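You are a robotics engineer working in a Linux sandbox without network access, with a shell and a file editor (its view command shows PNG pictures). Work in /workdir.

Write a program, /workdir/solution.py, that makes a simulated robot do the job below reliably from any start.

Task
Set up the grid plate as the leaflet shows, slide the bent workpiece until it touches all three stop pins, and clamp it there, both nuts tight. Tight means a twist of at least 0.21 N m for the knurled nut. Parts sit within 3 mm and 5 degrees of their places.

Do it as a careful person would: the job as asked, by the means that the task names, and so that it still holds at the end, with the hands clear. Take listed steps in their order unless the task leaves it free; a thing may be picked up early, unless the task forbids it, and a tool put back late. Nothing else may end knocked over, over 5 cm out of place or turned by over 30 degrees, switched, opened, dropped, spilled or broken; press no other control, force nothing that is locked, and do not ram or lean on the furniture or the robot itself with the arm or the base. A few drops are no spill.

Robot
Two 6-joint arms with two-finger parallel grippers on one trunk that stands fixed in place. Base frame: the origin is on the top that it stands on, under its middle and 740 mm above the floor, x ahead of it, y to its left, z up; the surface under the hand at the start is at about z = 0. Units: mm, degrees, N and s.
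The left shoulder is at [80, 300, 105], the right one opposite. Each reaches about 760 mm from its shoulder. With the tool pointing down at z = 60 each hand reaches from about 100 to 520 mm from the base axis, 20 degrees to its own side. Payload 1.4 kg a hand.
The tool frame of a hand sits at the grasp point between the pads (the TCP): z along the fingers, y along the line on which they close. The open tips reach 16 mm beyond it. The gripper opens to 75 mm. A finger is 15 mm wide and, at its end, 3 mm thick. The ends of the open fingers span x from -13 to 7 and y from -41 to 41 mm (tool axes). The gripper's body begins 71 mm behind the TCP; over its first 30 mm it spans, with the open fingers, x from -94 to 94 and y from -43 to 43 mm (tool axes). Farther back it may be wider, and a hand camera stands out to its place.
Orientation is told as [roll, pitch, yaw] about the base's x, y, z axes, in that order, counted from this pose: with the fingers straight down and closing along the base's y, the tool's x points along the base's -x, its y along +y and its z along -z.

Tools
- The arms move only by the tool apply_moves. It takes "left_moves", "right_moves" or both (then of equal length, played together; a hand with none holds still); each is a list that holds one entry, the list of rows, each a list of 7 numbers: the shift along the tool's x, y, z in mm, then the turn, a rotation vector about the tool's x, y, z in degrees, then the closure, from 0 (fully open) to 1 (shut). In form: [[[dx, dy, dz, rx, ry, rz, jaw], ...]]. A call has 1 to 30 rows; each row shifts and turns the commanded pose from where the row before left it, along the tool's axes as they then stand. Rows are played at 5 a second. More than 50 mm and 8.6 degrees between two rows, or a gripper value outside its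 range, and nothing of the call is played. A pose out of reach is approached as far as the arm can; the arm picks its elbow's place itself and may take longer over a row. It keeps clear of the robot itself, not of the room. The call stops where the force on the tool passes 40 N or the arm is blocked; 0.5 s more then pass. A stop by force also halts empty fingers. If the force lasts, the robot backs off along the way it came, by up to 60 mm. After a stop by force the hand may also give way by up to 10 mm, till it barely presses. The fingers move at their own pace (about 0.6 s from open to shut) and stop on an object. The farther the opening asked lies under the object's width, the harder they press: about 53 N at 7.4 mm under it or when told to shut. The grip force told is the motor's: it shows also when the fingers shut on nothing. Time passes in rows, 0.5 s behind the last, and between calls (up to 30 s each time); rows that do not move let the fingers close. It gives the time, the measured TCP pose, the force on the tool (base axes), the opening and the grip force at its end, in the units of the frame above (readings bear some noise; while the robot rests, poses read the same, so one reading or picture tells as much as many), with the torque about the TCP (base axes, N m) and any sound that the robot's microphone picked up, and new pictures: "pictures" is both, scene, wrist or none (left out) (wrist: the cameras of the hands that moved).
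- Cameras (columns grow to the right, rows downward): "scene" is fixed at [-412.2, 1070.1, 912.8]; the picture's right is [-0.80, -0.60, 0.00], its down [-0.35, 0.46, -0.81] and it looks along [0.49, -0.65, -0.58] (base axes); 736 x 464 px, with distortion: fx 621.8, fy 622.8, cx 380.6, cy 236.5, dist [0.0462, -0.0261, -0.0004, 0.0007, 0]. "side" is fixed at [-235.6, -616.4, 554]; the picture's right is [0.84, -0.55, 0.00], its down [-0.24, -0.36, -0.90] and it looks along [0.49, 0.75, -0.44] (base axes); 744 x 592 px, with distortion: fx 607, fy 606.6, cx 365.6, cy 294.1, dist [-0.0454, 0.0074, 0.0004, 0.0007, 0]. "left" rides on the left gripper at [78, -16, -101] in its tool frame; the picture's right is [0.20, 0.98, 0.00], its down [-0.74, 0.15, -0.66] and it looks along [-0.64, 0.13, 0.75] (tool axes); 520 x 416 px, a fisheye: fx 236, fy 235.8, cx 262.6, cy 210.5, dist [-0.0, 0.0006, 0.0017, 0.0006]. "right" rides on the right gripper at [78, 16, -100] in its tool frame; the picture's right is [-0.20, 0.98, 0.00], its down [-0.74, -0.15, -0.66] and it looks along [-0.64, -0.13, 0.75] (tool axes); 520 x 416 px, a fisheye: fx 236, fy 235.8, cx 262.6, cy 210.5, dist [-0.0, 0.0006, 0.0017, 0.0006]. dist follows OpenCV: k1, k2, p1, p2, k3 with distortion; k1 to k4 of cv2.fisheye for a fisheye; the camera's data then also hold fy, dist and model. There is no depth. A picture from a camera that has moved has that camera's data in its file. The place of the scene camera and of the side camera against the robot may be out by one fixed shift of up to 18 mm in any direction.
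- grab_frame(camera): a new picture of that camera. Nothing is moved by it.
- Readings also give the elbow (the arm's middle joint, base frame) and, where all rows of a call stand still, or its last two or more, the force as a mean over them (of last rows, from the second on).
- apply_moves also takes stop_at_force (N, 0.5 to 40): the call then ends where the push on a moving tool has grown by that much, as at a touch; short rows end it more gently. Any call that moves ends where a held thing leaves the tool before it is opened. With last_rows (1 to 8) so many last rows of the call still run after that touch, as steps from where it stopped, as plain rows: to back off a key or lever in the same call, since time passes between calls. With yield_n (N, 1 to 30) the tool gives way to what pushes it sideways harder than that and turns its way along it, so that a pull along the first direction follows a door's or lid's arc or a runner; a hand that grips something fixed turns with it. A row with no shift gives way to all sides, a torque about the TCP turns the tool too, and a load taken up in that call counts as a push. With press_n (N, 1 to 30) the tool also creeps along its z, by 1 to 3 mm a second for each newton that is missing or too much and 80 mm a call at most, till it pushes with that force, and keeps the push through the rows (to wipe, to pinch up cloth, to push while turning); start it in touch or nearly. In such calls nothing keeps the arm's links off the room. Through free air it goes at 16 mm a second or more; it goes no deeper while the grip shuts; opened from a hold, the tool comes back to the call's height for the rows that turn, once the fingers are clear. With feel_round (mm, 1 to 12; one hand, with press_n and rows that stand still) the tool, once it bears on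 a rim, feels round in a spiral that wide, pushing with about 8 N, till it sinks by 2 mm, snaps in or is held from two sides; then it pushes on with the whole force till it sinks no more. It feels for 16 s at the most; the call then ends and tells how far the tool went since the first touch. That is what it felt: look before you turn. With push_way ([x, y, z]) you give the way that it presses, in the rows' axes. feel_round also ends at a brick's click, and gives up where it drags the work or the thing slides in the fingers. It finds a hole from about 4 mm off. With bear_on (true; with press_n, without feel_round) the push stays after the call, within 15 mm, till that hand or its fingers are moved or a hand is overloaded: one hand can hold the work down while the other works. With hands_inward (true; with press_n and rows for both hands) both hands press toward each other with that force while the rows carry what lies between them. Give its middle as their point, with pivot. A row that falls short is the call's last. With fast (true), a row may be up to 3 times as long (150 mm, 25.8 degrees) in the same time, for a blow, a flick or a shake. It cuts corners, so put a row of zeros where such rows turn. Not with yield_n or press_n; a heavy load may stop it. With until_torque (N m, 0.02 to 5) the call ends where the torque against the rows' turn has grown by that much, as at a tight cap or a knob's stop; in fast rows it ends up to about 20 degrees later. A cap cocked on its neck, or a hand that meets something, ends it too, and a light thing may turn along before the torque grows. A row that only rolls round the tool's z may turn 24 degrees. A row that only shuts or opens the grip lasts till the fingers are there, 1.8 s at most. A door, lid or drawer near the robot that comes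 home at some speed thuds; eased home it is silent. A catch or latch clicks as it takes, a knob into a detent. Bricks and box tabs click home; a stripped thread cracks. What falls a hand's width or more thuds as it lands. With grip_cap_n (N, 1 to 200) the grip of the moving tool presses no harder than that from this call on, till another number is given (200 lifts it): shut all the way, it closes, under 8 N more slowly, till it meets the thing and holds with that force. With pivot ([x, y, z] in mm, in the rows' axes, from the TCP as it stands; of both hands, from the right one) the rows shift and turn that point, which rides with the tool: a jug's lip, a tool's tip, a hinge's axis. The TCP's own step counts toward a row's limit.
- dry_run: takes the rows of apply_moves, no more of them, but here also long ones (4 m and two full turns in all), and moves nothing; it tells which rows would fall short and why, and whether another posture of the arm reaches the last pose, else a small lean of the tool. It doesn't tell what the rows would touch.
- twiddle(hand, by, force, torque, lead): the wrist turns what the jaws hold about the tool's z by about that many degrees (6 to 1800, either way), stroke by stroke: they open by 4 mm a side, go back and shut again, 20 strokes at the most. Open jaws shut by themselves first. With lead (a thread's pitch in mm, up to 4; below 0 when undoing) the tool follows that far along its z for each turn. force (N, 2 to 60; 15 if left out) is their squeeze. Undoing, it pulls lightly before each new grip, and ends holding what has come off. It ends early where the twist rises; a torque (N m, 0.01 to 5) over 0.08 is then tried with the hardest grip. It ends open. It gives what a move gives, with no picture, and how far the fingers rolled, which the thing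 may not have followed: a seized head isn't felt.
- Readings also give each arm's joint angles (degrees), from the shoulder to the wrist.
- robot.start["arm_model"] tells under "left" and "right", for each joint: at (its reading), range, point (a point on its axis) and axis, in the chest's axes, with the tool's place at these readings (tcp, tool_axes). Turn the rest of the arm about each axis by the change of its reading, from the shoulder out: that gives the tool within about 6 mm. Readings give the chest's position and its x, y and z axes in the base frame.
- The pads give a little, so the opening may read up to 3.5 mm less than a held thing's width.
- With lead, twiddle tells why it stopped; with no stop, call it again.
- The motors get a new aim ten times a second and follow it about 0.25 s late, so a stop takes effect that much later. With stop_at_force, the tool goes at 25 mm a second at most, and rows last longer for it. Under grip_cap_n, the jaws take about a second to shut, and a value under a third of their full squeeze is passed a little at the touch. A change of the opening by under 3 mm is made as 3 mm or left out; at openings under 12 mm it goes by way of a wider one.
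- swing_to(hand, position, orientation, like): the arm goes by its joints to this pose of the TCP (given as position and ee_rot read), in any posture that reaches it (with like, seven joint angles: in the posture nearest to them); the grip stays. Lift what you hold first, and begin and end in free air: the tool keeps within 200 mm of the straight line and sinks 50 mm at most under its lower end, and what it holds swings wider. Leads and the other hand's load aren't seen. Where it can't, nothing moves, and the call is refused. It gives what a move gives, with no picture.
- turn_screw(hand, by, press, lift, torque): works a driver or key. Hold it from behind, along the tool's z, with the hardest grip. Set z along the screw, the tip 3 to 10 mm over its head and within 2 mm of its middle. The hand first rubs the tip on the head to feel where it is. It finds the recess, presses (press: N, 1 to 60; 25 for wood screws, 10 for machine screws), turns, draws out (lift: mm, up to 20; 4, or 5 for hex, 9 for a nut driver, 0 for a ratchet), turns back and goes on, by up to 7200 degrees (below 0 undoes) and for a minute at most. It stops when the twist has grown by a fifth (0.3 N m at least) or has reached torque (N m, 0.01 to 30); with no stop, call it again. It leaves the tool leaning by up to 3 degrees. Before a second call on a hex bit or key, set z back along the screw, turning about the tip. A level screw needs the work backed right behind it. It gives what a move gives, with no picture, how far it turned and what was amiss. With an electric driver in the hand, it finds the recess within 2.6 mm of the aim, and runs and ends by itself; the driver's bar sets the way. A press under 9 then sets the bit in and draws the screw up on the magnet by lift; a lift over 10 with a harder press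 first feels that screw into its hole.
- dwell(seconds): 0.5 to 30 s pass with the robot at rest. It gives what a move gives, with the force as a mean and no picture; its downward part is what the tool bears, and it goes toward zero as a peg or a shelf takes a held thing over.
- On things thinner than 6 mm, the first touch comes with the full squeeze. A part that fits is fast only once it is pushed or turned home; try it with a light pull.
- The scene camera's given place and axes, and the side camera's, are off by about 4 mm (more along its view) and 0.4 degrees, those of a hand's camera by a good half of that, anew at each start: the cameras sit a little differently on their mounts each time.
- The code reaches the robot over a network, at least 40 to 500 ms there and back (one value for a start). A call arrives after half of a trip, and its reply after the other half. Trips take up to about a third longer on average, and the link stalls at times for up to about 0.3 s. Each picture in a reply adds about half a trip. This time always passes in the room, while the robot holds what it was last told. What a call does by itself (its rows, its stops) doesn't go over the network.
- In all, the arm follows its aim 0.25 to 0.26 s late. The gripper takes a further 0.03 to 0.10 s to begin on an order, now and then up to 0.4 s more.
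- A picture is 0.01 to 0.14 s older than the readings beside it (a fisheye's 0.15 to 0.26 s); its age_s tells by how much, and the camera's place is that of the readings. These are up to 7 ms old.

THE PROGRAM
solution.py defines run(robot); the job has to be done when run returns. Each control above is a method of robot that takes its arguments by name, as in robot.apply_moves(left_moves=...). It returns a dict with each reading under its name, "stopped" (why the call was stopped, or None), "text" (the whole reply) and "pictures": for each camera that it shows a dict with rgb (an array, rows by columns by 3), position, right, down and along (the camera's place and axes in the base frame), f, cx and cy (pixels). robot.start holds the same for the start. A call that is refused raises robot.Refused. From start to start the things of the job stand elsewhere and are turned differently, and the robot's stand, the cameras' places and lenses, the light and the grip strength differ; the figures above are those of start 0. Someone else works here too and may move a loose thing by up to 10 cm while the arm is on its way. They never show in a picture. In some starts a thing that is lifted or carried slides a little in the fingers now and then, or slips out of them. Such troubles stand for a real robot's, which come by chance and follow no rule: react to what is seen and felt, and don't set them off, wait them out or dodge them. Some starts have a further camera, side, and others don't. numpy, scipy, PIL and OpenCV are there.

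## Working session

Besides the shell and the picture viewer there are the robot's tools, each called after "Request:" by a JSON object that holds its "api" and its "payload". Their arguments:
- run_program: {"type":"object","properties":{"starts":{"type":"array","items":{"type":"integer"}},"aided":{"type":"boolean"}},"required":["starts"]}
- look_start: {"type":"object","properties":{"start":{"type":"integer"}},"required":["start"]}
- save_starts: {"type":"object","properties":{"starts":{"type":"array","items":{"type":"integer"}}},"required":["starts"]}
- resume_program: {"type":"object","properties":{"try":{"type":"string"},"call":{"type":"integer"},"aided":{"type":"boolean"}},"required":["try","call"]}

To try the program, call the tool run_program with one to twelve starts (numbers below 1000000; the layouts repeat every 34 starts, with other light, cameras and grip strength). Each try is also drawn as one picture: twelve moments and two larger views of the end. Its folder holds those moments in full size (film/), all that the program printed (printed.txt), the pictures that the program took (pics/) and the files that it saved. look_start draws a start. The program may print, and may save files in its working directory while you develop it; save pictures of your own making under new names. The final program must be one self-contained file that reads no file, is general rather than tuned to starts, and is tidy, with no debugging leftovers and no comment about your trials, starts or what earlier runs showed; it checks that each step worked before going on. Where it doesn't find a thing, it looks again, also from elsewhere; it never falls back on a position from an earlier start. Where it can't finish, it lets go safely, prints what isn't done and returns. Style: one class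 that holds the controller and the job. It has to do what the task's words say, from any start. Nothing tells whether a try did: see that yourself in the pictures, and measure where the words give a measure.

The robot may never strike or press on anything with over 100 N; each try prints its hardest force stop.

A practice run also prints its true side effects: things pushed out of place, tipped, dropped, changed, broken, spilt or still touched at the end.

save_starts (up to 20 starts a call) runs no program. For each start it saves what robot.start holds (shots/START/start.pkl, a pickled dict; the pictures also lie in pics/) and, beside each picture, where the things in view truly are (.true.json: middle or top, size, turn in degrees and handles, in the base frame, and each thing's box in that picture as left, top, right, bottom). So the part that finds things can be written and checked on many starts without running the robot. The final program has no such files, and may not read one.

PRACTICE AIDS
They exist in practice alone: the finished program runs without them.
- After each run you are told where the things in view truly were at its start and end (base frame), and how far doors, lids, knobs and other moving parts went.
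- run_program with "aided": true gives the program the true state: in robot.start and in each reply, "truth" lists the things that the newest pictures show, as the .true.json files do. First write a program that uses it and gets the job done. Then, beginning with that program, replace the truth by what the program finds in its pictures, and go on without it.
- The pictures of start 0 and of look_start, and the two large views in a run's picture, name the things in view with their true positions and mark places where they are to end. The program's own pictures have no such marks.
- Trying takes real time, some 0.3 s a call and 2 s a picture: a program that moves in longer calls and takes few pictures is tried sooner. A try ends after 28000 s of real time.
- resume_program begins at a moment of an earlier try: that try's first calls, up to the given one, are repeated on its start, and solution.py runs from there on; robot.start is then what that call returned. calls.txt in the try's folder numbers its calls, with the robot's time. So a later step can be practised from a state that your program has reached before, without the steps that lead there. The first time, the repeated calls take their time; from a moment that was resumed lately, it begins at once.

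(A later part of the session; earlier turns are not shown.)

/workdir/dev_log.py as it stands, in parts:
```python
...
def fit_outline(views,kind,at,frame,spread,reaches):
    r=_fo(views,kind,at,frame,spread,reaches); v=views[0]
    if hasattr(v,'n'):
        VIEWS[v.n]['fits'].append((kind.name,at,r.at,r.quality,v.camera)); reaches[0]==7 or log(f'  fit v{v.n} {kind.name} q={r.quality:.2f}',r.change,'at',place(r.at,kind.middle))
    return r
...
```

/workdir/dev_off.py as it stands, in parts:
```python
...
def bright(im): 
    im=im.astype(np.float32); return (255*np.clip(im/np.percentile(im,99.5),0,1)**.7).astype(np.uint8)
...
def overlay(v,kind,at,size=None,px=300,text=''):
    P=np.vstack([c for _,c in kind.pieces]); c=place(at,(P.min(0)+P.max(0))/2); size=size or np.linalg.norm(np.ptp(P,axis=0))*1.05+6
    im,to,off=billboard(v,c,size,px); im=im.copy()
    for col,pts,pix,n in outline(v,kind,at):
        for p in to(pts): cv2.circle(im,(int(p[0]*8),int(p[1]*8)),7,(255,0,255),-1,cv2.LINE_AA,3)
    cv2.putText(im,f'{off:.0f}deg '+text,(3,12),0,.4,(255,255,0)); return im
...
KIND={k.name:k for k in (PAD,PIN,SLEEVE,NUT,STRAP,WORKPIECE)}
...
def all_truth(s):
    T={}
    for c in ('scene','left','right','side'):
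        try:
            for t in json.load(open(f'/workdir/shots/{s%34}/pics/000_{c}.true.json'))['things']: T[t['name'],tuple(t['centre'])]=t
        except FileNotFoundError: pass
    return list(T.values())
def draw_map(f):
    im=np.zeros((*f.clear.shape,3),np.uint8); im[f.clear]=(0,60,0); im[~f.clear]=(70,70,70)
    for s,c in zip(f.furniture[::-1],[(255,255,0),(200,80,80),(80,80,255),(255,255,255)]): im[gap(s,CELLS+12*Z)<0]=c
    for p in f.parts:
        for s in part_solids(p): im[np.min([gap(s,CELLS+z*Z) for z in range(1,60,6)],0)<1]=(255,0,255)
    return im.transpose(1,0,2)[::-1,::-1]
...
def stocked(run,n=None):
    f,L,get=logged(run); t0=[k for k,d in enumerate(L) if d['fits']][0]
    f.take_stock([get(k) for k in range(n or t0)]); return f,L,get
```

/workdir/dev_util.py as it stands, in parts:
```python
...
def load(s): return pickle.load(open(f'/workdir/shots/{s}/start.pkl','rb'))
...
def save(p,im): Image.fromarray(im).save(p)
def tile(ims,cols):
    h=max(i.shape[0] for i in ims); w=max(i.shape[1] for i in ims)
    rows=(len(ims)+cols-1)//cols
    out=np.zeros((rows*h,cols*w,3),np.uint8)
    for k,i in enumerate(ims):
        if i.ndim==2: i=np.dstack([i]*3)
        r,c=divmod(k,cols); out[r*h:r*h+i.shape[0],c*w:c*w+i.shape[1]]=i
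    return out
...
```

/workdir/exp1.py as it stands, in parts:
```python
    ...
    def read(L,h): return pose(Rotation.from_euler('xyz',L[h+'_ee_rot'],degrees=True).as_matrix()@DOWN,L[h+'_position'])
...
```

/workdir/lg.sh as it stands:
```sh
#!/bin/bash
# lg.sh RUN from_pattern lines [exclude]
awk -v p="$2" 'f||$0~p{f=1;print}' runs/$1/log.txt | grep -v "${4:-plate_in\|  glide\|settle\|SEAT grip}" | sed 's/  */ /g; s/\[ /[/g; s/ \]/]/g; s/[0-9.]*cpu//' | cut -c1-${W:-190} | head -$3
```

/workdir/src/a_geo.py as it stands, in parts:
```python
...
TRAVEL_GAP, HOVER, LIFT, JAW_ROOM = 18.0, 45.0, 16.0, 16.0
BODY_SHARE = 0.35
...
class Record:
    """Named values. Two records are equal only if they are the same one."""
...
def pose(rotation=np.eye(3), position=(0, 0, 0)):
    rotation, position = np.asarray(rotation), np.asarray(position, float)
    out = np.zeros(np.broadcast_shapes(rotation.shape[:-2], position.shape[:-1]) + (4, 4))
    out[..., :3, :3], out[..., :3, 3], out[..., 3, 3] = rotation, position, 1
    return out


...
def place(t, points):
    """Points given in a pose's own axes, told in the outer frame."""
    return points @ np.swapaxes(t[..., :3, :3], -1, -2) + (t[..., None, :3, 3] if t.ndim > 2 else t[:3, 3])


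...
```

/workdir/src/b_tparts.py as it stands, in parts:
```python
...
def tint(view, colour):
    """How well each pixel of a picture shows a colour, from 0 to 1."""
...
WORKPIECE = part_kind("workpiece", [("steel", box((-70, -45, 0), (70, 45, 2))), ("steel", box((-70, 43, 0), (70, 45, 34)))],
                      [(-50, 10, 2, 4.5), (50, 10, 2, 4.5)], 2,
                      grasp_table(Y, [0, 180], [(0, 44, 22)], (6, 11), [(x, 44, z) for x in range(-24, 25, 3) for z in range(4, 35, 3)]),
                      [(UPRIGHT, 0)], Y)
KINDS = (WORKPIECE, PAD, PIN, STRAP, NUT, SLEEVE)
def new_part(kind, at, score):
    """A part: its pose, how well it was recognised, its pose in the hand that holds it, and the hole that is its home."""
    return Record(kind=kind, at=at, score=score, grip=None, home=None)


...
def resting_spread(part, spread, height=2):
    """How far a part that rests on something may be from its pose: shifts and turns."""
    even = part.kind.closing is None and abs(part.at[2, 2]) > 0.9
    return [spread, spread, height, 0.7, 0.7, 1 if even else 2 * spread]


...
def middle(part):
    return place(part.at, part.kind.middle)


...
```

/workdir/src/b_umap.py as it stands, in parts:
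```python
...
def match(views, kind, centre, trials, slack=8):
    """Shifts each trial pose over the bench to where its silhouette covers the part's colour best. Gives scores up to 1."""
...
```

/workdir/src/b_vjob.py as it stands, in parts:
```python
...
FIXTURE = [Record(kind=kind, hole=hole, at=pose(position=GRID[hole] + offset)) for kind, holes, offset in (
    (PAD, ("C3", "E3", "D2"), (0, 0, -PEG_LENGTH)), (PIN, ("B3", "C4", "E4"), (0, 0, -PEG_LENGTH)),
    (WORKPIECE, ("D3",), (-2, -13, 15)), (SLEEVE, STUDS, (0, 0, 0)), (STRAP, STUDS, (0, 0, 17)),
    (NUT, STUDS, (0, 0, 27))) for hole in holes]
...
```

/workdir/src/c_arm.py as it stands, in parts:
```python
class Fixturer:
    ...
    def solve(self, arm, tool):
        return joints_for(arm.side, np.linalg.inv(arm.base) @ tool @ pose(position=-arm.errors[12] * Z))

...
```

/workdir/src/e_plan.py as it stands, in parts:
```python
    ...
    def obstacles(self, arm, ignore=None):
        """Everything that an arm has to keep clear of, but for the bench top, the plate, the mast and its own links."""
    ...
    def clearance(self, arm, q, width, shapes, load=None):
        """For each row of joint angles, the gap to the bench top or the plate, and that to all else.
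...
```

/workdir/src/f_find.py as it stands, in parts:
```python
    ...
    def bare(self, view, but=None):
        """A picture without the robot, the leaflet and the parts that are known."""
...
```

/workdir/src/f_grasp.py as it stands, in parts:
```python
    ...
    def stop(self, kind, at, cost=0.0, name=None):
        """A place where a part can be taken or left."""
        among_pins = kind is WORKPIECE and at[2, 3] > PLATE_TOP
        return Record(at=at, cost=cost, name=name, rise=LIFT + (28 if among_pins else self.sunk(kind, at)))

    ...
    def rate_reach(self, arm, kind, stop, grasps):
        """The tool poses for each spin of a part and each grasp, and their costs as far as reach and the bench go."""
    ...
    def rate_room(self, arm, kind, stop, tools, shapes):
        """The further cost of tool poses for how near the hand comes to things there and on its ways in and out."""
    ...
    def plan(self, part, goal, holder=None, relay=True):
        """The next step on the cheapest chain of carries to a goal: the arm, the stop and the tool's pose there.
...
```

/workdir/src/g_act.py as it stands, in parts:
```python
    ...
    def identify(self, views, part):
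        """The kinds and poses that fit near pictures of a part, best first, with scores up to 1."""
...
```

View /workdir/tmp/a.png

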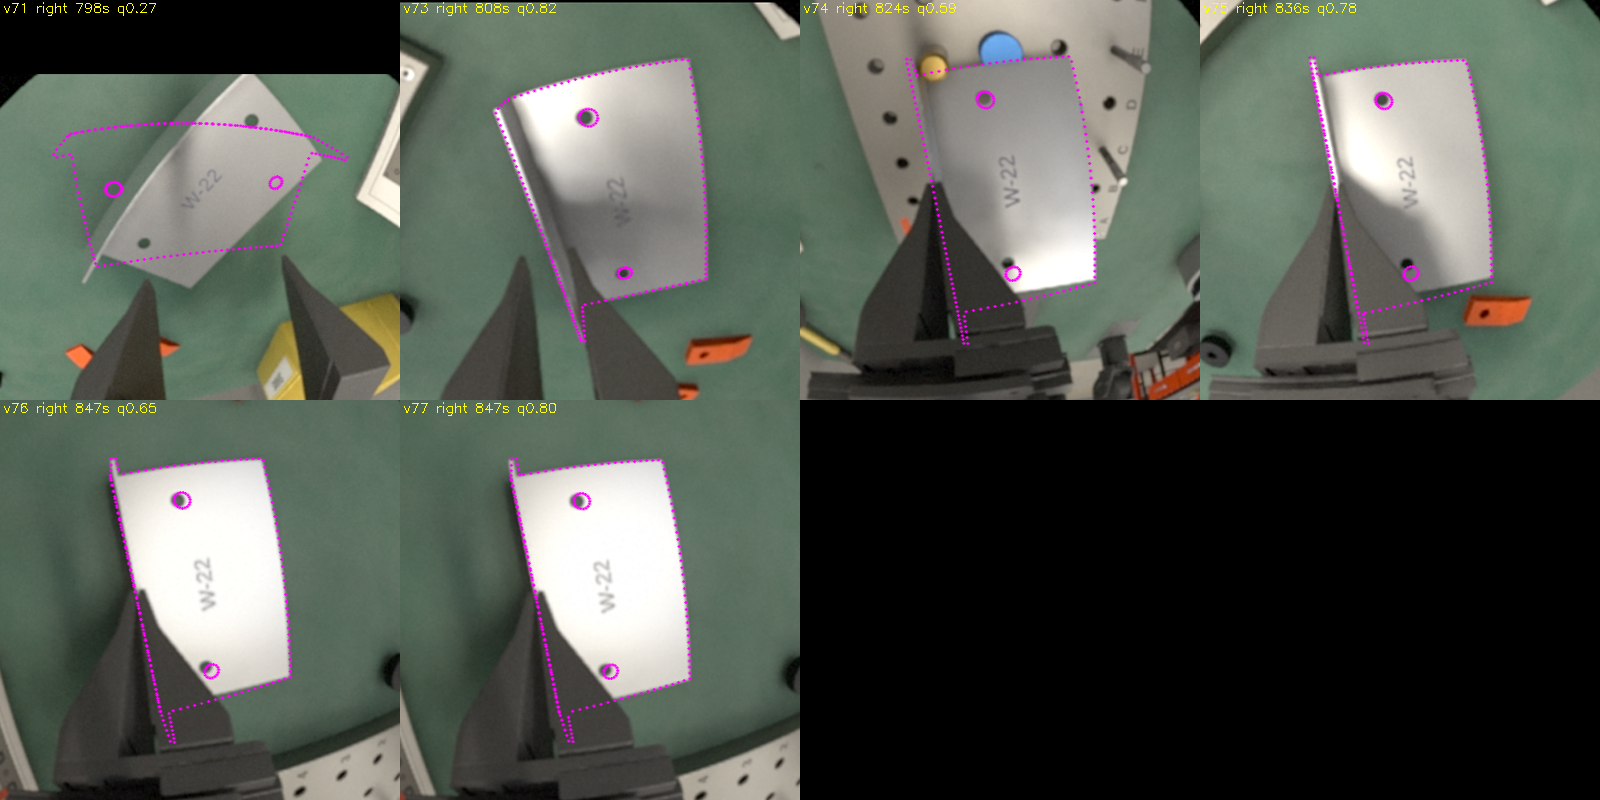

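```bash
cd /workdir && for r in 019_start1 019_start6 016_start29; do ./lg.sh $r "installed pin E4" 16 "settle\|plate_in\|identify" | grep -v "^.*plan" | head -12; echo; done; grep "grip change" runs/019_start25/log.txt | awk '{$1="";$2="";$3="";$4="";$5="";print}' | tr -s ' ' | head -30 | tr '\n' ';'; grep -h "heard\|left the tool" runs/019*/log.txt runs/016*/log.txt | cut -c1-200
```

```text
904s #458 === installed pin E4
921s #464 fit v87 workpiece q=0.82 [-1.1 0.2 -0.8 -0.4 0.5 0.1 -0.1] at [486.2 8.4 1.1]
925s #467 grasp True w 1.8 [4.4 -44. 26.9]
926s #468 glide [-3.2 1.7 -6.2] F [-8.9 5.1 -4.7] w 1.8
931s #470 fit v88 workpiece q=0.78 [-0.2 0.3 0.4 0.5 0.1 -0.4 -0.1] at [287.1 273.9 73.9]
933s #471 glide [1.1 -0.1 -1.] F [-0.4 -0.4 -1.7] w 1.8
934s #472 glide [1.3 -0.4 2.9] F [2.8 0.7 4.1] w 1.8
934s #472 put D3 grip [4. -44. 26.9]
938s #475 fit v89 workpiece q=0.90 [0.6 -0.8 -0.1 0.3 0.6 0.2 0.] at [287.4 274.3 37.9]
938s #475 offset 89 [0.8 0.6 -0.1 -0.6 0.3 0.2]
938s #475 sits workpiece
938s #475 === installed workpiece D3

566s #261 === installed pin E4
590s #268 fit v59 workpiece q=0.87 [3. -3.2 1.2 0.3 -0.3 0.2 -0.1] at [338.8 -49.4 2.5]
595s #271 grasp True w 1.7 [-1.8 44. 26.7]
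597s #272 glide [-1.8 2.8 -5.8] F [-2.8 3.8 -4.2] w 1.7
607s #275 fit v60 workpiece q=0.81 [0.3 0.2 0.7 -0.3 -0. 0.1 -0.2] at [288.6 226.6 76.8]
611s #277 glide [-1.3 1.4 -0.8] F [1.7 -1.1 0.4] w 1.7
612s #278 glide [-1.1 0.8 0.5] F [0.3 1.3 -0.6] w 1.7
612s #278 put D3 grip [-1.6 44.3 27.2]
616s #281 fit v61 workpiece q=0.84 [-5. -0.1 -1.4 0.4 -5.4 -0. -0.5] at [281.2 224.1 37.7]
616s #281 offset 61 [0.1 -4.9 -1.4 5.4 0.4 -0.]
619s #283 fit v62 workpiece q=0.85 [-1. -0.3 -0.5 0.1 0.2 0.4 -0.1] at [284.7 224.5 37.9]
619s #283 offset 62 [0.3 -1. -0.5 -0.2 0.1 0.4]

3238s #2279 === installed pin E4
3247s #2283 recognise [99, 100] workpiece 0.73 [271. -288.7 1.] t0 y-90 
3264s #2289 fit v103 workpiece q=0.82 [0.6 -1.8 -1. -0.1 -0.2 0.3 0.1] at [276.8 -284.2 -0.4]
3270s #2292 grasp True w 1.6 [1. 44. 25.5]
3271s #2293 glide [0. 0. -3.3] F [-2.5 -0.9 -4.4] w 1.6
3275s #2295 fit v104 workpiece q=0.75 [-1.8 -0.1 0.2 -0.3 -0. 0. 0.] at [285.7 -25.5 80.6]
3280s #2298 glide [-1. -0.6 -3.1] F [2.2 2.6 -1.2] w 1.6
3282s #2299 glide [-0.7 -0.5 0.5] F [3.8 3.1 0.] w 1.6
3282s #2299 put D3 grip [-0.9 44. 25.5]
3285s #2302 fit v105 workpiece q=0.78 [1.2 -3.4 1.8 -2. 2.7 0.6 -0.1] at [289.9 -29.6 39.8]
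3285s #2302 offset 105 [3.4 1.2 1.8 -2.7 -2. 0.6]
3291s #2304 fit v106 workpiece q=0.83 [0.1 -3.4 -0. -0.3 0.2 0.1 -0.1] at [286.5 -27.8 37.9]

 [-0.1 -0.7 -0. ] [-0.4 0. 0.1]; [-0.3 -0.5 -0.1] [-0.1 0.1 -0.1]; [-0.3 -0.5 -0. ] [-0.3 0.2 0. ]; [-0.1 -0.5 -0.1] [-0.1 -0.1 -0.1]; [-0.2 -0. -0.2] [0. 0.2 0. ]; [ 0.2 -0.1 -0.1] [-0.1 -0.1 0.1]; [ 0.1 -0.4 -0.1] [-0.3 0. 0.4]; [ 0.1 -0.2 -0.1] [-0.3 0. -1.1]; [ 0.3 0.5 -0.1] [ 0.4 -0.3 -0.4]; [-0.2 -1.3 0. ] [-0.4 0.2 0.3]; [ 0. 1.2 -0.1] [-0. 0. -0.1]; [ -0.6 -18.5 -0. ] [-12.2 0.5 1.6]; [0.8 9.2 0.1] [ 8.4 -0.8 -1.1]; [0. 0.1 0. ] [ 0.2 -0.1 -0.1]; [ 0.1 -0.6 0.1] [-0.2 -0.1 -0.5]; [-0.1 -0. -0.1] [ 0. 0.1 -0.1]; [-0.2 -0. -0.2] [ 0. 0.2 -0.1]; [-0. 0.1 -0.1] [ 0.1 0.1 -0. ]; [0. 0.3 0. ] [ 0.2 -0. 0.1]; [0. 0.1 0. ] [0.1 0. 0. ]; [0. 0.1 0. ] [ 0.1 -0. -0. ];847s #386 apply_moves | right joints allow a turn about the tool's z of: [70.0, -10.0] heard: thud stopped in row 10 (right hand): the held thing left the tool; the commanded pose is now the measured 
```

```bash
cd /workdir && python - <<'E'
exec(open('dev_off.py').read())
L=pickle.load(open('runs/019_start25/views.pkl','rb')); L1=pickle.load(open('runs/019_start6/views.pkl','rb'))
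ims=[cv2.resize(bright(cv2.imdecode(d['rgb'],1))[10:330,180:440],None,fx=2,fy=2,interpolation=cv2.INTER_CUBIC) for d in (L[74],L[75],L1[60])]
save('tmp/a.png',tile(ims,3))
E
./lg.sh 019_start25 "installed pin E4" 12 "xxx" | tail -7; grep -n "^37[4-7] " runs/019_start25/calls.txt
```

```text
811s #373 settle True [0.1 0.4 1.9]
813s #374 grasp True w 1.8 [-2.3 44. 28.9]
814s #375 glide [-3. 1.6 -1.8] F [-1. -0.5 0.7] w 1.8
814s #375 plan workpiece held right cost 0.3 stop D3 [287.2 -225.8 37.] axis [0. 0. 1.] toolz [0. -0. -1.] q [23. 9. 20. -28. 0. 67.] 
824s #377 GO FAILED right [23.3 7.1 11.9 -17.6 0.4 66.8] [23.6 5.6 11.2 -21.4 1.1 67.6]
824s #377 PUT FAILED D3 grip [-2.3 44. 28.9]
824s #378 fit v74 workpiece q=0.32 [3.8 -0.8 -3.5 -0.8 -6.6 -2.6 -0.2] at [307. -216.4 91.2]
374:374 813.0 s apply_moves
375:375 814.5 s apply_moves
376:376 821.5 s apply_moves
377:377 823.9 s apply_moves
```

View /workdir/tmp/a.png

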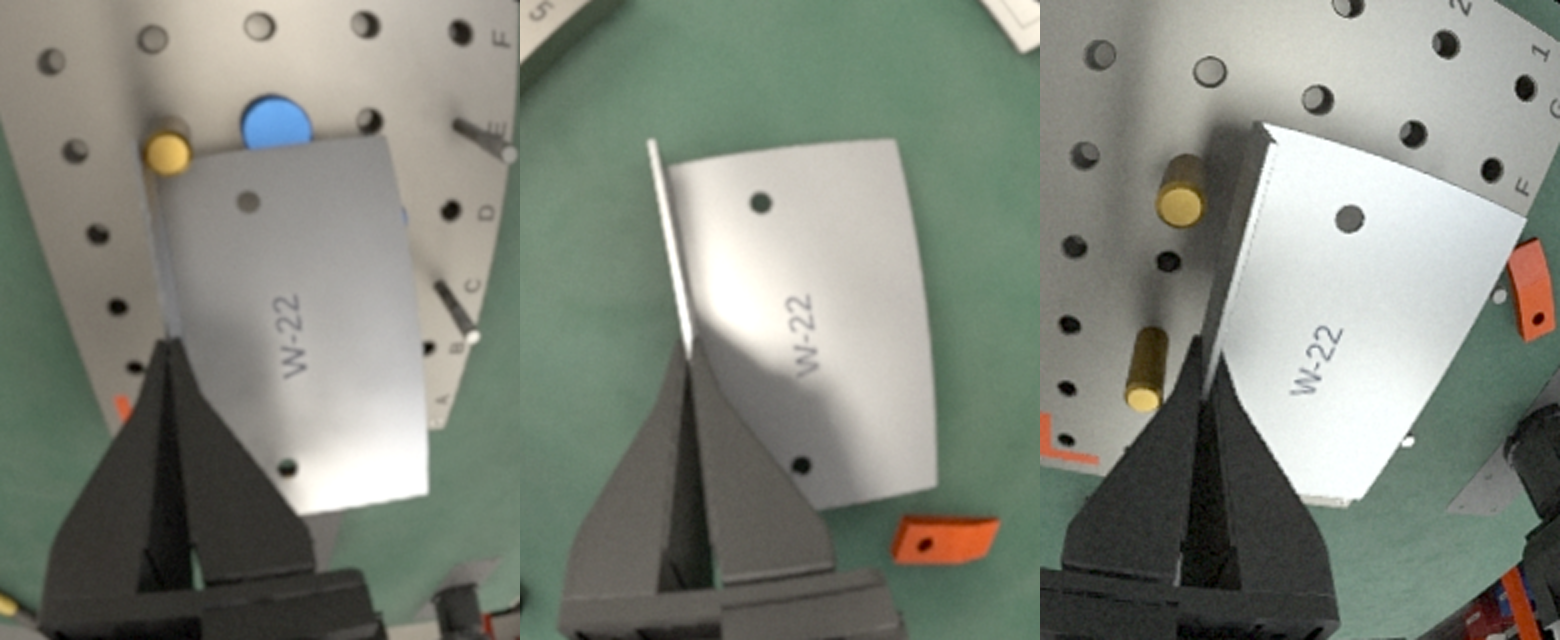

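```bash
cd /workdir && W=330 ./lg.sh 019_start2 "recognise" 2; ./lg.sh 019_start2 "installed pin E4" 30 "GO FAILED" | tail -24 | cut -c1-150; python - <<'E'
exec(open('dev_off.py').read())
from PIL import Image
ims=[np.array(Image.open(f'shots/{s}/pics/000_scene.png').convert('RGB')) for s in (2,11)]
f,L,get=stocked('019_start2'); m=draw_map(f); m=cv2.resize(m,None,fx=464/m.shape[0],fy=464/m.shape[0],interpolation=0)
save('tmp/a.png',np.hstack(ims+[m]))
for s in (2,11): print(s,[(t['name'],t['centre'],t['yaw']) for t in all_truth(s) if np.hypot(t['centre'][0]-80,abs(t['centre'][1])-300)>480])
E
```

```text
126s #48 recognise [0, 1, 2, 3, 4, 5, 6, 7, 8, 9, 10, 11, 12, 13, 14, 15, 16, 17, 18, 19] pad 0.79 [264.9 255.8 21.5] t0 y0 | pad 0.79 [276.5 14.1 21.5] t0 y0 | pad 0.75 [89.8 30.8 21.5] t0 y0 | strap 0.66 [552.9 -433.8 5.] t0 y150 | nut 0.63 [301.2 -343.1 6.] t180 y180 | strap 0.60 [666.2 -334.7 5.] t180 y-60 | pin 0.57 [473.2 
126s #48 plate [373.8 -148.6 22.] -44.939139753438404 [6, 9] 1 1 
596s #285 identify [60] workpiece 0.81 [736.2 -181.3 1.6] t0 y62 | workpiece 0.50 [723.4 -172.8 0.7] t1 y-121 
596s #285 plan workpiece None 
599s #287 identify [61] workpiece 0.69 [738.7 -182.7 -0.4] t2 y62 | workpiece 0.32 [732.8 -169.9 0.2] t0 y-134 
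599s #287 plan workpiece None 
602s #289 identify [62] workpiece 0.80 [736.5 -181.5 1.9] t0 y62 | workpiece 0.59 [724.6 -174.7 0.9] t1 y-118 
602s #289 plan workpiece None 
605s #291 identify [63] workpiece 0.64 [737.9 -183. -0.6] t1 y62 | workpiece 0.31 [729.2 -169.3 0.7] t0 y-133 
605s #291 plan workpiece None 
608s #293 identify [64] workpiece 0.78 [738.1 -183.9 -0.3] t2 y62 | workpiece 0.32 [733.7 -172. 0.7] t0 y-134 
608s #293 plan workpiece None 
610s #295 identify [65] workpiece 0.82 [735.9 -181.9 1.2] t0 y62 | workpiece 0.58 [723.7 -175.1 0.7] t0 y-118 
610s #295 plan workpiece None 
614s #297 identify [66] workpiece 0.49 [736.9 -182.9 -0.5] t1 y62 | workpiece 0.30 [737.2 -171. 1.] t1 y104 
619s #299 identify [66, 67] workpiece 0.62 [736.9 -182.9 -0.5] t1 y62 | workpiece 0.30 [741.3 -173.1 0.9] t0 y103 
619s #299 plan workpiece None 
624s #301 identify [68] workpiece 0.72 [738.1 -182.1 -0.5] t2 y62 | workpiece 0.34 [740.3 -170.9 0.9] t0 y103 
624s #301 plan workpiece None 
628s #303 identify [69] workpiece 0.81 [735.6 -181.9 0.7] t0 y62 | workpiece 0.58 [723.7 -175.3 0.2] t0 y-118 
628s #303 plan workpiece None 
631s #305 identify [70] workpiece 0.66 [736.8 -182.8 -0.7] t1 y62 | workpiece 0.33 [740.2 -173.2 0.3] t0 y102 
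631s #305 plan workpiece None 
634s #307 identify [71] workpiece 0.81 [735.9 -181.9 1.] t0 y62 | workpiece 0.56 [722.7 -174.8 1.] t0 y-118 
634s #307 plan workpiece None 
637s #309 identify [72] workpiece 0.66 [737.3 -182.9 -0.4] t1 y62 | workpiece 0.32 [740.1 -171.4 1.2] t0 y102 
2 [('stop pin', [474.0, -18.0, 28.0], 93.0), ('bent steel workpiece', [736.0, -181.0, 17.0], 62.0), ('clamp strap', [670.0, -333.0, 5.0], -66.0), ('clamp strap', [553.0, -431.0, 5.0], -30.0), ('knurled nut', [672.0, -470.0, 9.0], 40.0), ('leaflet', [597.0, 107.0, 133.0], -39.0)]
11 [('rest pad', [508.0, -69.0, 15.0], -67.0), ('spacer sleeve', [604.0, -226.0, 9.0], -160.0), ('clamp strap', [664.0, -272.0, 5.0], 17.0), ('spacer sleeve', [735.0, -387.0, 9.0], 124.0), ('clamp strap', [621.0, -344.0, 5.0], 105.0), ('knurled nut', [596.0, -472.0, 9.0], 61.0), ('leaflet', [593.0, 81.0, 133.0], -55.0)]
```

View /workdir/tmp/a.png

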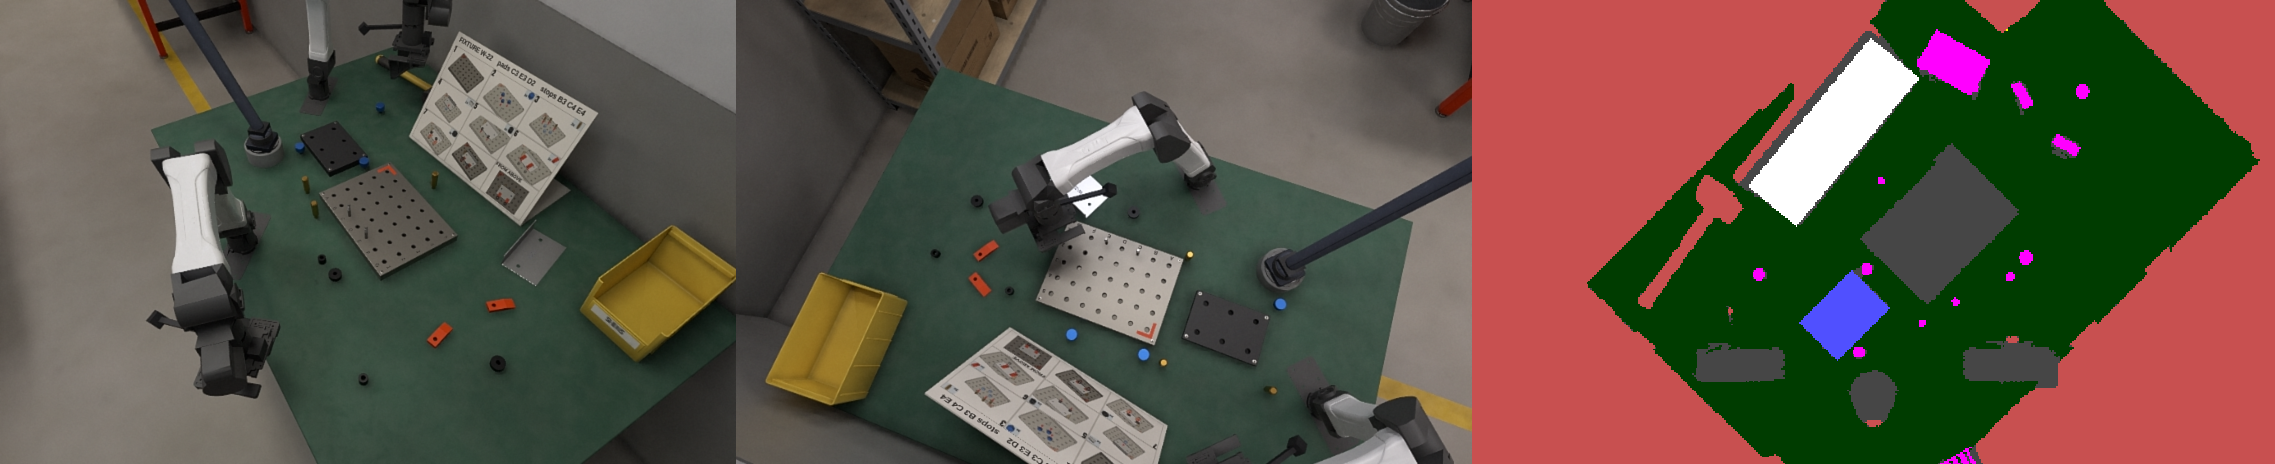

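```bash
cd /workdir && cat t_plan.py; python - <<'E'
exec(open('dev_off.py').read())
for t in all_truth(12)[:20]: print({k:v for k,v in t.items() if k not in('box',)})
E
```

```text
exec(open('dev_off.py').read())
for k in (PAD,PIN,SLEEVE,NUT,STRAP,WORKPIECE): print(k.name,len(k.grasps),k.grasp_costs.min().round(2),k.grasp_costs.max().round(2),len(k.balls))
{'name': 'rest pad', 'centre': [270.0, 220.0, 23.0], 'size': [26.0, 26.0, 29.0], 'yaw': 45.0, 'tilt': 0, 'foot_top_z': [8.0, 37.0]}
{'name': 'rest pad', 'centre': [166.0, 338.0, 15.0], 'size': [26.0, 26.0, 29.0], 'yaw': 168.0, 'tilt': 0, 'foot_top_z': [0.0, 29.0]}
{'name': 'rest pad', 'centre': [283.0, 624.0, 15.0], 'size': [26.0, 26.0, 29.0], 'yaw': -137.0, 'tilt': 0, 'foot_top_z': [0.0, 29.0]}
{'name': 'stop pin', 'centre': [113.0, 456.0, 28.0], 'size': [16.0, 16.0, 56.0], 'yaw': -12.0, 'tilt': 0, 'foot_top_z': [0.0, 56.0]}
{'name': 'stop pin', 'centre': [440.0, 595.0, 28.0], 'size': [16.0, 16.0, 56.0], 'yaw': 59.0, 'tilt': 0, 'foot_top_z': [0.0, 56.0]}
{'name': 'stop pin', 'centre': [134.0, 205.0, 8.0], 'size': [16.0, 16.0, 56.0], 'yaw': 66.0, 'tilt': 90, 'foot_top_z': [-3.0, 19.0]}
{'name': 'bent steel workpiece', 'centre': [449.0, -74.0, 17.0], 'size': [140.0, 90.0, 34.0], 'yaw': -95.0, 'tilt': 0, 'foot_top_z': [0.0, 34.0]}
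{'name': 'spacer sleeve', 'centre': [340.0, -151.0, 9.0], 'size': [19.0, 18.0, 17.0], 'yaw': -159.0, 'tilt': 0, 'foot_top_z': [0.0, 17.0]}
{'name': 'clamp strap', 'centre': [100.0, 39.0, 5.0], 'size': [22.0, 59.0, 10.0], 'yaw': 9.0, 'tilt': 0, 'foot_top_z': [0.0, 10.0]}
{'name': 'spacer sleeve', 'centre': [472.0, 237.0, 9.0], 'size': [19.0, 18.0, 17.0], 'yaw': -117.0, 'tilt': 0, 'foot_top_z': [0.0, 17.0]}
{'name': 'clamp strap', 'centre': [182.0, -274.0, 5.0], 'size': [22.0, 59.0, 10.0], 'yaw': -152.0, 'tilt': 0, 'foot_top_z': [0.0, 10.0]}
{'name': 'knurled nut', 'centre': [196.0, -49.0, 9.0], 'size': [30.0, 30.0, 17.0], 'yaw': -168.0, 'tilt': 0, 'foot_top_z': [0.0, 17.0]}
{'name': 'knurled nut', 'centre': [102.0, -76.0, 9.0], 'size': [30.0, 30.0, 17.0], 'yaw': -44.0, 'tilt': 0, 'foot_top_z': [0.0, 17.0]}
{'name': 'parts bin', 'centre': [640.0, -320.0, 63.0], 'size': [150.0, 235.0, 125.0], 'yaw': -87.0, 'tilt': 0, 'foot_top_z': [0.0, 125.0], 'handles': [[526.0, -326.0, 65.0]]}
{'name': 'leaflet', 'centre': [637.0, 141.0, 133.0], 'size': [420.0, 193.0, 265.0], 'yaw': -90.0, 'tilt': 0, 'foot_top_z': [0.0, 265.0]}
{'name': 'rubber mallet', 'centre': [680.0, 620.0, 29.0], 'size': [319.0, 101.0, 58.0], 'yaw': -82.0, 'tilt': 0, 'foot_top_z': [0.0, 58.0], 'handles': [[666.0, 719.0, 15.0]]}
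```

```bash
cd /workdir && cat > t_insp.py <<'E'
"""t_insp.py RUN kind x y z views.. : identify offline and draw"""
exec(open('dev_off.py').read())
f,L,get=stocked(sys.argv[1]); kind=KIND[sys.argv[2]]; p=np.array(sys.argv[3:6],float); ims=[]
f.parts=[q for q in f.parts if np.linalg.norm(middle(q)-p)>20]; part=new_part(kind,pose(position=p-kind.middle),0); f.parts.append(part)
for grp in sys.argv[6:]:
    V=[get(int(n)) for n in grp.split(',')]; G=f.identify(V,part); print(grp,[(g.kind.name,round(g.score,2),middle(g).round(1).tolist(),g.at[:3,2].round(2).tolist()) for g in G])
    for v in V:
        g=G[0]; fit=fit_outline([v],g.kind,g.at,pose(position=middle(g)),resting_spread(g,4,1),(7,5,3,2,2)); c=match([f.bare(v,part)],g.kind,place(fit.at,g.kind.middle),[fit.at],1)[0][0]
        ims.append(overlay(v,g.kind,fit.at,text=f'q{fit.quality:.2f} c{c:.2f}'))
        w=Record(**{**vars(v),'rgb':np.repeat(255*tint(v,g.kind.colour)[...,None],3,2)/v.arm.gains}); ims.append(overlay(w,g.kind,fit.at))
save('tmp/a.png',tile(ims,min(6,len(ims))))
E
python t_insp.py 019_start10 pin 200 316 8 74,75 77; ./lg.sh 019_start10 "installed pin C4" 60 "GO FAILED" | tail -42 | cut -c1-120 | head -24
```

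```text
74,75 [('pin', np.float64(0.41), [199.9, 316.3, 6.8], [-0.18, 0.98, 0.0]), ('pin', np.float64(0.29), [203.8, 304.3, 7.7], [0.32, -0.95, 0.0])]
77 [('pin', np.float64(0.55), [200.1, 316.2, 7.0], [-0.19, 0.98, 0.0]), ('pin', np.float64(0.49), [208.4, 317.5, 18.1], [-0.49, 0.69, -0.53])]
886s #419 identify [83] pin 0.55 [200.2 316.5 6.9] t90 y55 | pin 0.42 [203.5 314.7 11.] t70 y84 
890s #421 identify [83, 84] pin 0.42 [200.2 316.5 6.9] t90 y55 | pin 0.33 [202.9 303.5 7.1] t90 y-81 
890s #421 recognise [83, 84] pin 0.36 [200.1 314.8 7.8] t90 y105 
890s #421 INSPECT FAILED pin 0.41 [196.4 314. 7.8] t90 y105
898s #423 recognise [82, 85] pin 0.48 [195.8 313.6 7.8] t90 y105 
907s #426 identify [86] pin 0.55 [199.9 316.2 7.1] t90 y85 | pin 0.43 [205. 308.2 12.4] t132 y55 
911s #428 identify [86, 87] pin 0.43 [199.9 316.2 7.1] t90 y85 | pin 0.31 [202.7 303.3 7.5] t90 y-20 
911s #428 recognise [86, 87] pin 0.38 [200. 314.9 7.8] t90 y105 
911s #428 INSPECT FAILED pin 0.48 [195.8 313.6 7.8] t90 y105
916s #430 recognise [82, 85, 88] pin 0.47 [195.8 315.3 7.8] t90 y105 
920s #432 identify [89] pin 0.40 [200.2 316.5 7.3] t90 y92 | pin 0.30 [202.3 304.3 7.9] t90 y109 
924s #434 identify [89, 90] pin 0.37 [200.2 316.5 7.3] t90 y92 | pin 0.33 [199.7 303. 7.5] t90 y92 
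924s #434 recognise [89, 90] pin 0.34 [199.4 316. 7.8] t90 y105 
924s #434 INSPECT FAILED pin 0.47 [195.8 315.3 7.8] t90 y105
986s #462 recognise [91, 92, 93, 94, 95, 96, 97, 98, 99, 100, 101, 102] workpiece 0.85 [416.8 -217.9 1.] t0 y-120 | stra
1008s #465 recognise [103] pin 0.46 [200.8 318.7 7.8] t90 y105 
1011s #467 identify [104] pin 0.46 [198.8 319.2 7.6] t90 y66 | pin 0.37 [201.2 321. 15.9] t109 y101 
1024s #470 identify [104, 105] pin 0.61 [198.8 319.2 7.4] t90 y-104 | pin 0.45 [202.1 307.5 7.1] t90 y105 
1024s #470 plan pin None 
1033s #472 identify [106] pin 0.73 [196.2 318.4 7.6] t90 y95 | pin 0.55 [198. 306.6 7.4] t90 y94 
1033s #472 plan pin None 
1040s #474 identify [107] pin 0.70 [196.4 318.4 7.5] t90 y98 | pin 0.55 [198.4 306.5 7.3] t90 y96 
1040s #474 plan pin None 
1048s #476 identify [108] pin 0.71 [196.9 318.9 7.5] t90 y98 | pin 0.54 [198.5 307.7 7.4] t90 y95 
```

View /workdir/tmp/a.png

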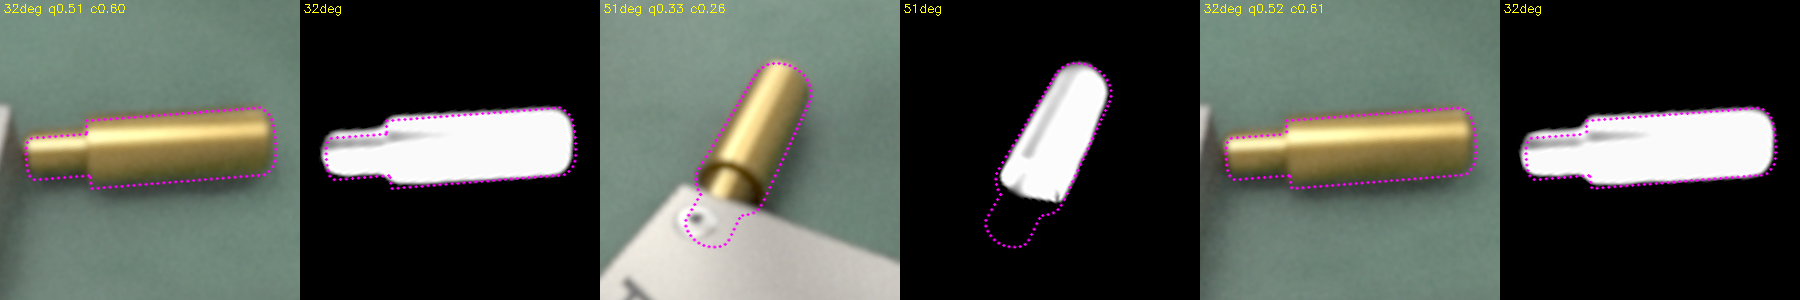

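```bash
cd /workdir && cat > t_why.py <<'E'
"""t_why.py RUN kind x y z views : why no plan"""
exec(open('dev_off.py').read())
f,L,get=stocked(sys.argv[1]); kind=KIND[sys.argv[2]]; p=np.array(sys.argv[3:6],float)
f.parts=[q for q in f.parts if np.linalg.norm(middle(q)-p)>20]; part=new_part(kind,pose(position=p-kind.middle),0); f.parts.append(part)
part.at=f.identify([get(int(n)) for n in sys.argv[6].split(',')],part)[0].at; print(middle(part),part.at[:3,2])
f.parts=[q for q in f.parts if q is part or KINDS.index(q.kind)>int(sys.argv[7]) or q.kind is WORKPIECE]
for arm in f.arms:
    tools,cost=f.rate_reach(arm,kind,f.stop(kind,part.at),kind.grasps); ok=np.isfinite(cost); T=tools[ok]; print(arm.name,ok.sum())
    if not ok.any(): continue
    sh=f.obstacles(arm,part); q=f.solve(arm,T); w=kind.width+JAW_ROOM
    below,own=f.clearance(arm,q,w,[]); _,al=f.clearance(arm,q,w,sh); room=f.rate_room(arm,kind,f.stop(kind,part.at),T,sh)
    for k in np.argsort(-np.minimum(np.minimum(below+1,al),30)+.01*cost[ok])[:5]: print(' z',T[k][:3,2],'q',q[k].round(),f'below {below[k]:.1f} own {own[k]/BODY_SHARE:.1f} all {al[k]:.1f} room {room[k]:.1f}',[ (i,round(f.clearance(arm,q[k:k+1],w,[s])[1][0],1)) for i,s in enumerate(sh) if f.clearance(arm,q[k:k+1],w,[s])[1][0]<own[k]])
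    print(' feasible',np.isfinite(room).sum(), T[np.isfinite(room)][:,2,2].round(1).tolist()[:20])
goal=f.stop(kind,f.plate@[e for e in FIXTURE if e.kind is kind][-1].at); t=time.process_time(); r=f.plan(part,goal); print(r and (r.arm.name,r.cost),time.process_time()-t)
E
python t_why.py 019_start10 pin 200 316 8 77 2;  python t_why.py 019_start12 pin 141 205 8 55,56 2
```

```text
[200.05 316.23   6.96] [-0.19  0.98  0.  ]
left 237
 z [ 0.05 -0.25 -0.97] q [ 45. -16.  57. -32. -12.  55.] below 2.2 own 29.9 all 3.2 room 5.0 [(21, np.float64(3.2))]
 z [ 0.03 -0.13 -0.99] q [ 38. -22.  58. -32.  -6.  63.] below 2.5 own 26.5 all 2.7 room 5.2 [(21, np.float64(2.7))]
 z [ 0.07 -0.38 -0.92] q [ 50.  -8.  55. -32. -16.  48.] below 1.9 own 31.6 all 2.6 room 5.6 [(21, np.float64(2.6))]
 z [ 0.1  -0.49 -0.87] q [ 55.  -1.  53. -31. -20.  42.] below 1.7 own 34.6 all 2.3 room 6.0 [(21, np.float64(2.3))]
 z [ 0.  0. -1.] q [ 30. -26.  59. -32.   1.  71.] below 3.0 own 25.5 all 2.2 room 5.4 [(21, np.float64(2.2))]
 feasible 10 [-1.0, -1.0, -1.0, -1.0, -0.9, -0.9, -0.8, -1.0, -1.0, -0.9]
right 0
('left', np.float64(15.243679744373841)) 1.1495099680000003
[140.95 204.73   7.54] [ 0.9  -0.44  0.  ]
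left 200
 z [-0.    0.29 -0.96] q [-52.   0.  44. -30.   9.  28.] below -1.6 own 2.7 all -0.7 room inf [(11, np.float64(-0.7))]
 z [ 0.11  0.23 -0.97] q [-54.  -5.  46. -34.  13.  29.] below -1.2 own -2.8 all -1.0 room inf []
 z [-0.12  0.34 -0.93] q [-51.   5.  41. -26.   6.  28.] below -2.0 own 8.7 all 0.1 room inf [(11, np.float64(0.1))]
 z [-0.    0.29 -0.96] q [-54.  -2.  45. -30.   9.  30.] below -1.7 own -4.6 all -1.6 room inf []
 z [-0.34  0.17 -0.92] q [-40.   8.  41. -27.  -6.  12.] below 0.8 own 6.6 all -1.8 room inf [(10, np.float64(1.2)), (11, np.float64(-1.8))]
 feasible 0 []
right 111
 z [-0.55  0.27 -0.79] q [ 70.  64. -57. -11.  38.  82.] below 0.6 own 162.0 all 4.7 room inf [(4, np.float64(52.4)), (5, np.float64(52.4)), (10, np.float64(11.2)), (11, np.float64(4.7))]
 z [ 0.11  0.23 -0.97] q [  74.   44.  -21.  -38.   -2. -100.] below -1.2 own 195.0 all 7.1 room inf [(3, np.float64(52.8)), (4, np.float64(11.3)), (5, np.float64(29.1)), (10, np.float64(34.1)), (11, np.float64(7.1))]
 z [ 0.11  0.23 -0.97] q [  75.   45.  -22.  -37.   -2. -101.] below -1.3 own 194.6 all 7.4 room inf [(3, np.float64(50.0)), (4, np.float64(7.4)), (5, np.float64(29.3)), (10, np.float64(33.4)), (11, np.float64(12.7))]
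 z [ 0.11  0.23 -0.97] q [  77.   45.  -23.  -37.   -2. -103.] below -1.3 own 194.1 all 6.1 room inf [(3, np.float64(48.0)), (4, np.float64(6.1)), (5, np.float64(29.8)), (10, np.float64(31.7)), (11, np.float64(20.6))]
 z [-0.    0.29 -0.96] q [  74.   45.  -20.  -40.    6. -100.] below -1.7 own 198.1 all 8.2 room inf [(3, np.float64(60.6)), (4, np.float64(11.7)), (5, np.float64(31.4)), (10, np.float64(25.1)), (11, np.float64(8.2))]
 feasible 0 []
None 6.403621694999998
```

```bash
cd /workdir && ./lg.sh 019_start12 "installed pad E3" 36 "plate_in\|settle\|identify" | cut -c1-160; python show.py 019_start12 50f 51f 52f 53f
```

```text
300s #135 === installed pad E3
358s #162 recognise [35, 36, 37, 38, 39, 40, 41, 42, 43, 44, 45, 46] workpiece 0.77 [443.8 -82.7 1.] t0 y-90 | pad 0.68 [168.1 343.9 21.5] t0 y0 | nut 0.58 [187
388s #167 plan pad left cost 9.6 stop None [167.6 342.3 0.1] axis [0. -0. 1.] toolz [-0.5 -0.1 -0.9] q [15. 14. 36. -18. 0. 0.] 
401s #169 fit v49 pad q=0.96 [0.4 2.1 -1.3 0.3 -0. 0. -0.6] at [168.1 344.4 20.2]
407s #174 grasp True w 24.3 [-12.8 -0. 30.8]
409s #175 glide [3.2 1.2 -1.] F [1.2 0.9 -4.] w 24.3
409s #175 plan pad held left cost 1.3 stop D2 [268.5 182.5 8.] axis [0. 0. 1.] toolz [0.4 0.3 -0.9] q [-59. 6. 40. -38. 29. -76.] 
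416s #177 fit v50 pad q=0.74 [-1.8 0.3 0.8 -0.5 -2.4 -0.1 -0.4] at [267.3 181. 55.2]
417s #178 glide [-1.1 0.6 -0.6] F [0.9 0.4 1.7] w 24.3
420s #181 glide [-0.1 0.4 9.6] F [-3.2 -4.6 9.5] w 24.3
420s #181 SEAT pad tilt 32 off 0,0 A: sunk 5.4 lat [0. 0.5] F [-3.2 -4.6 9.5] t 5
422s #182 glide [-0.4 0.1 11.4] F [-3.1 -1.8 8.5] w 24.3
424s #183 glide [-0.2 -0.5 0.8] F [-1.5 0. -3.9] w 24.3
424s #184 glide [-0.1 -0.6 1.] F [0.6 -2.8 1.3] w 24.3
424s #185 fit v51 pad q=0.97 [-0.6 0.2 1. -0.4 -0.6 -0.2 -0.4] at [270.6 180.1 58.7]
424s #185 SEAT grip change [-0.4 -0.6 -0.2] [-1. 0.5 0.8]
426s #186 glide [-0.2 1.3 -0.2] F [0.7 3.9 1.6] w 24.3
429s #189 glide [-0.5 0.5 8.6] F [-0.9 -0.4 6.8] w 24.3
429s #189 SEAT pad tilt 33 off 0,0 A: sunk 6.3 lat [0.2 0.8] F [-0.9 -0.4 6.8] t 5
431s #190 glide [-0.2 -0.3 10.4] F [-3.6 -0.8 10.] w 24.3
433s #191 glide [0.2 -1. -0.8] F [-1.1 -0.6 -2.7] w 24.3
433s #192 glide [0.3 -0.7 1.1] F [-1.8 -0.2 0.5] w 24.3
433s #193 fit v52 pad q=0.94 [-0.6 -0.1 -0. 0.4 4.6 0.1 -0.] at [271.4 180.6 60.3]
433s #193 SEAT grip change [0.4 4.6 0.1] [2. -0.3 1.2]
435s #194 glide [-0.2 1.4 -1.2] F [-0.3 -3.2 0.1] w 24.3
439s #198 glide [0.2 0.6 5.6] F [-0.5 -1. 2.5] w 24.3
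439s #198 SEAT pad tilt 28 off 0,0 A: sunk 9.4 lat [0.4 0.9] F [-0.5 -1. 2.5] t 6
440s #199 glide [-0.2 0.5 1.5] F [-1.4 -0.3 1.8] w 24.3
440s #199 put D2 grip [-14.9 0.8 33.]
444s #202 fit v53 pad q=0.94 [0.2 0.5 -0.4 -0.1 -0. 0. -0.1] at [269.2 182.7 28.8]
444s #202 offset 53 [-0.5 0.2 -0.4 0. -0.1 0.]
444s #202 sits pad
444s #202 === installed pad D2
447s #204 plan pin None 
465s #209 plan pin None 
477s #211 plan pin None 
```

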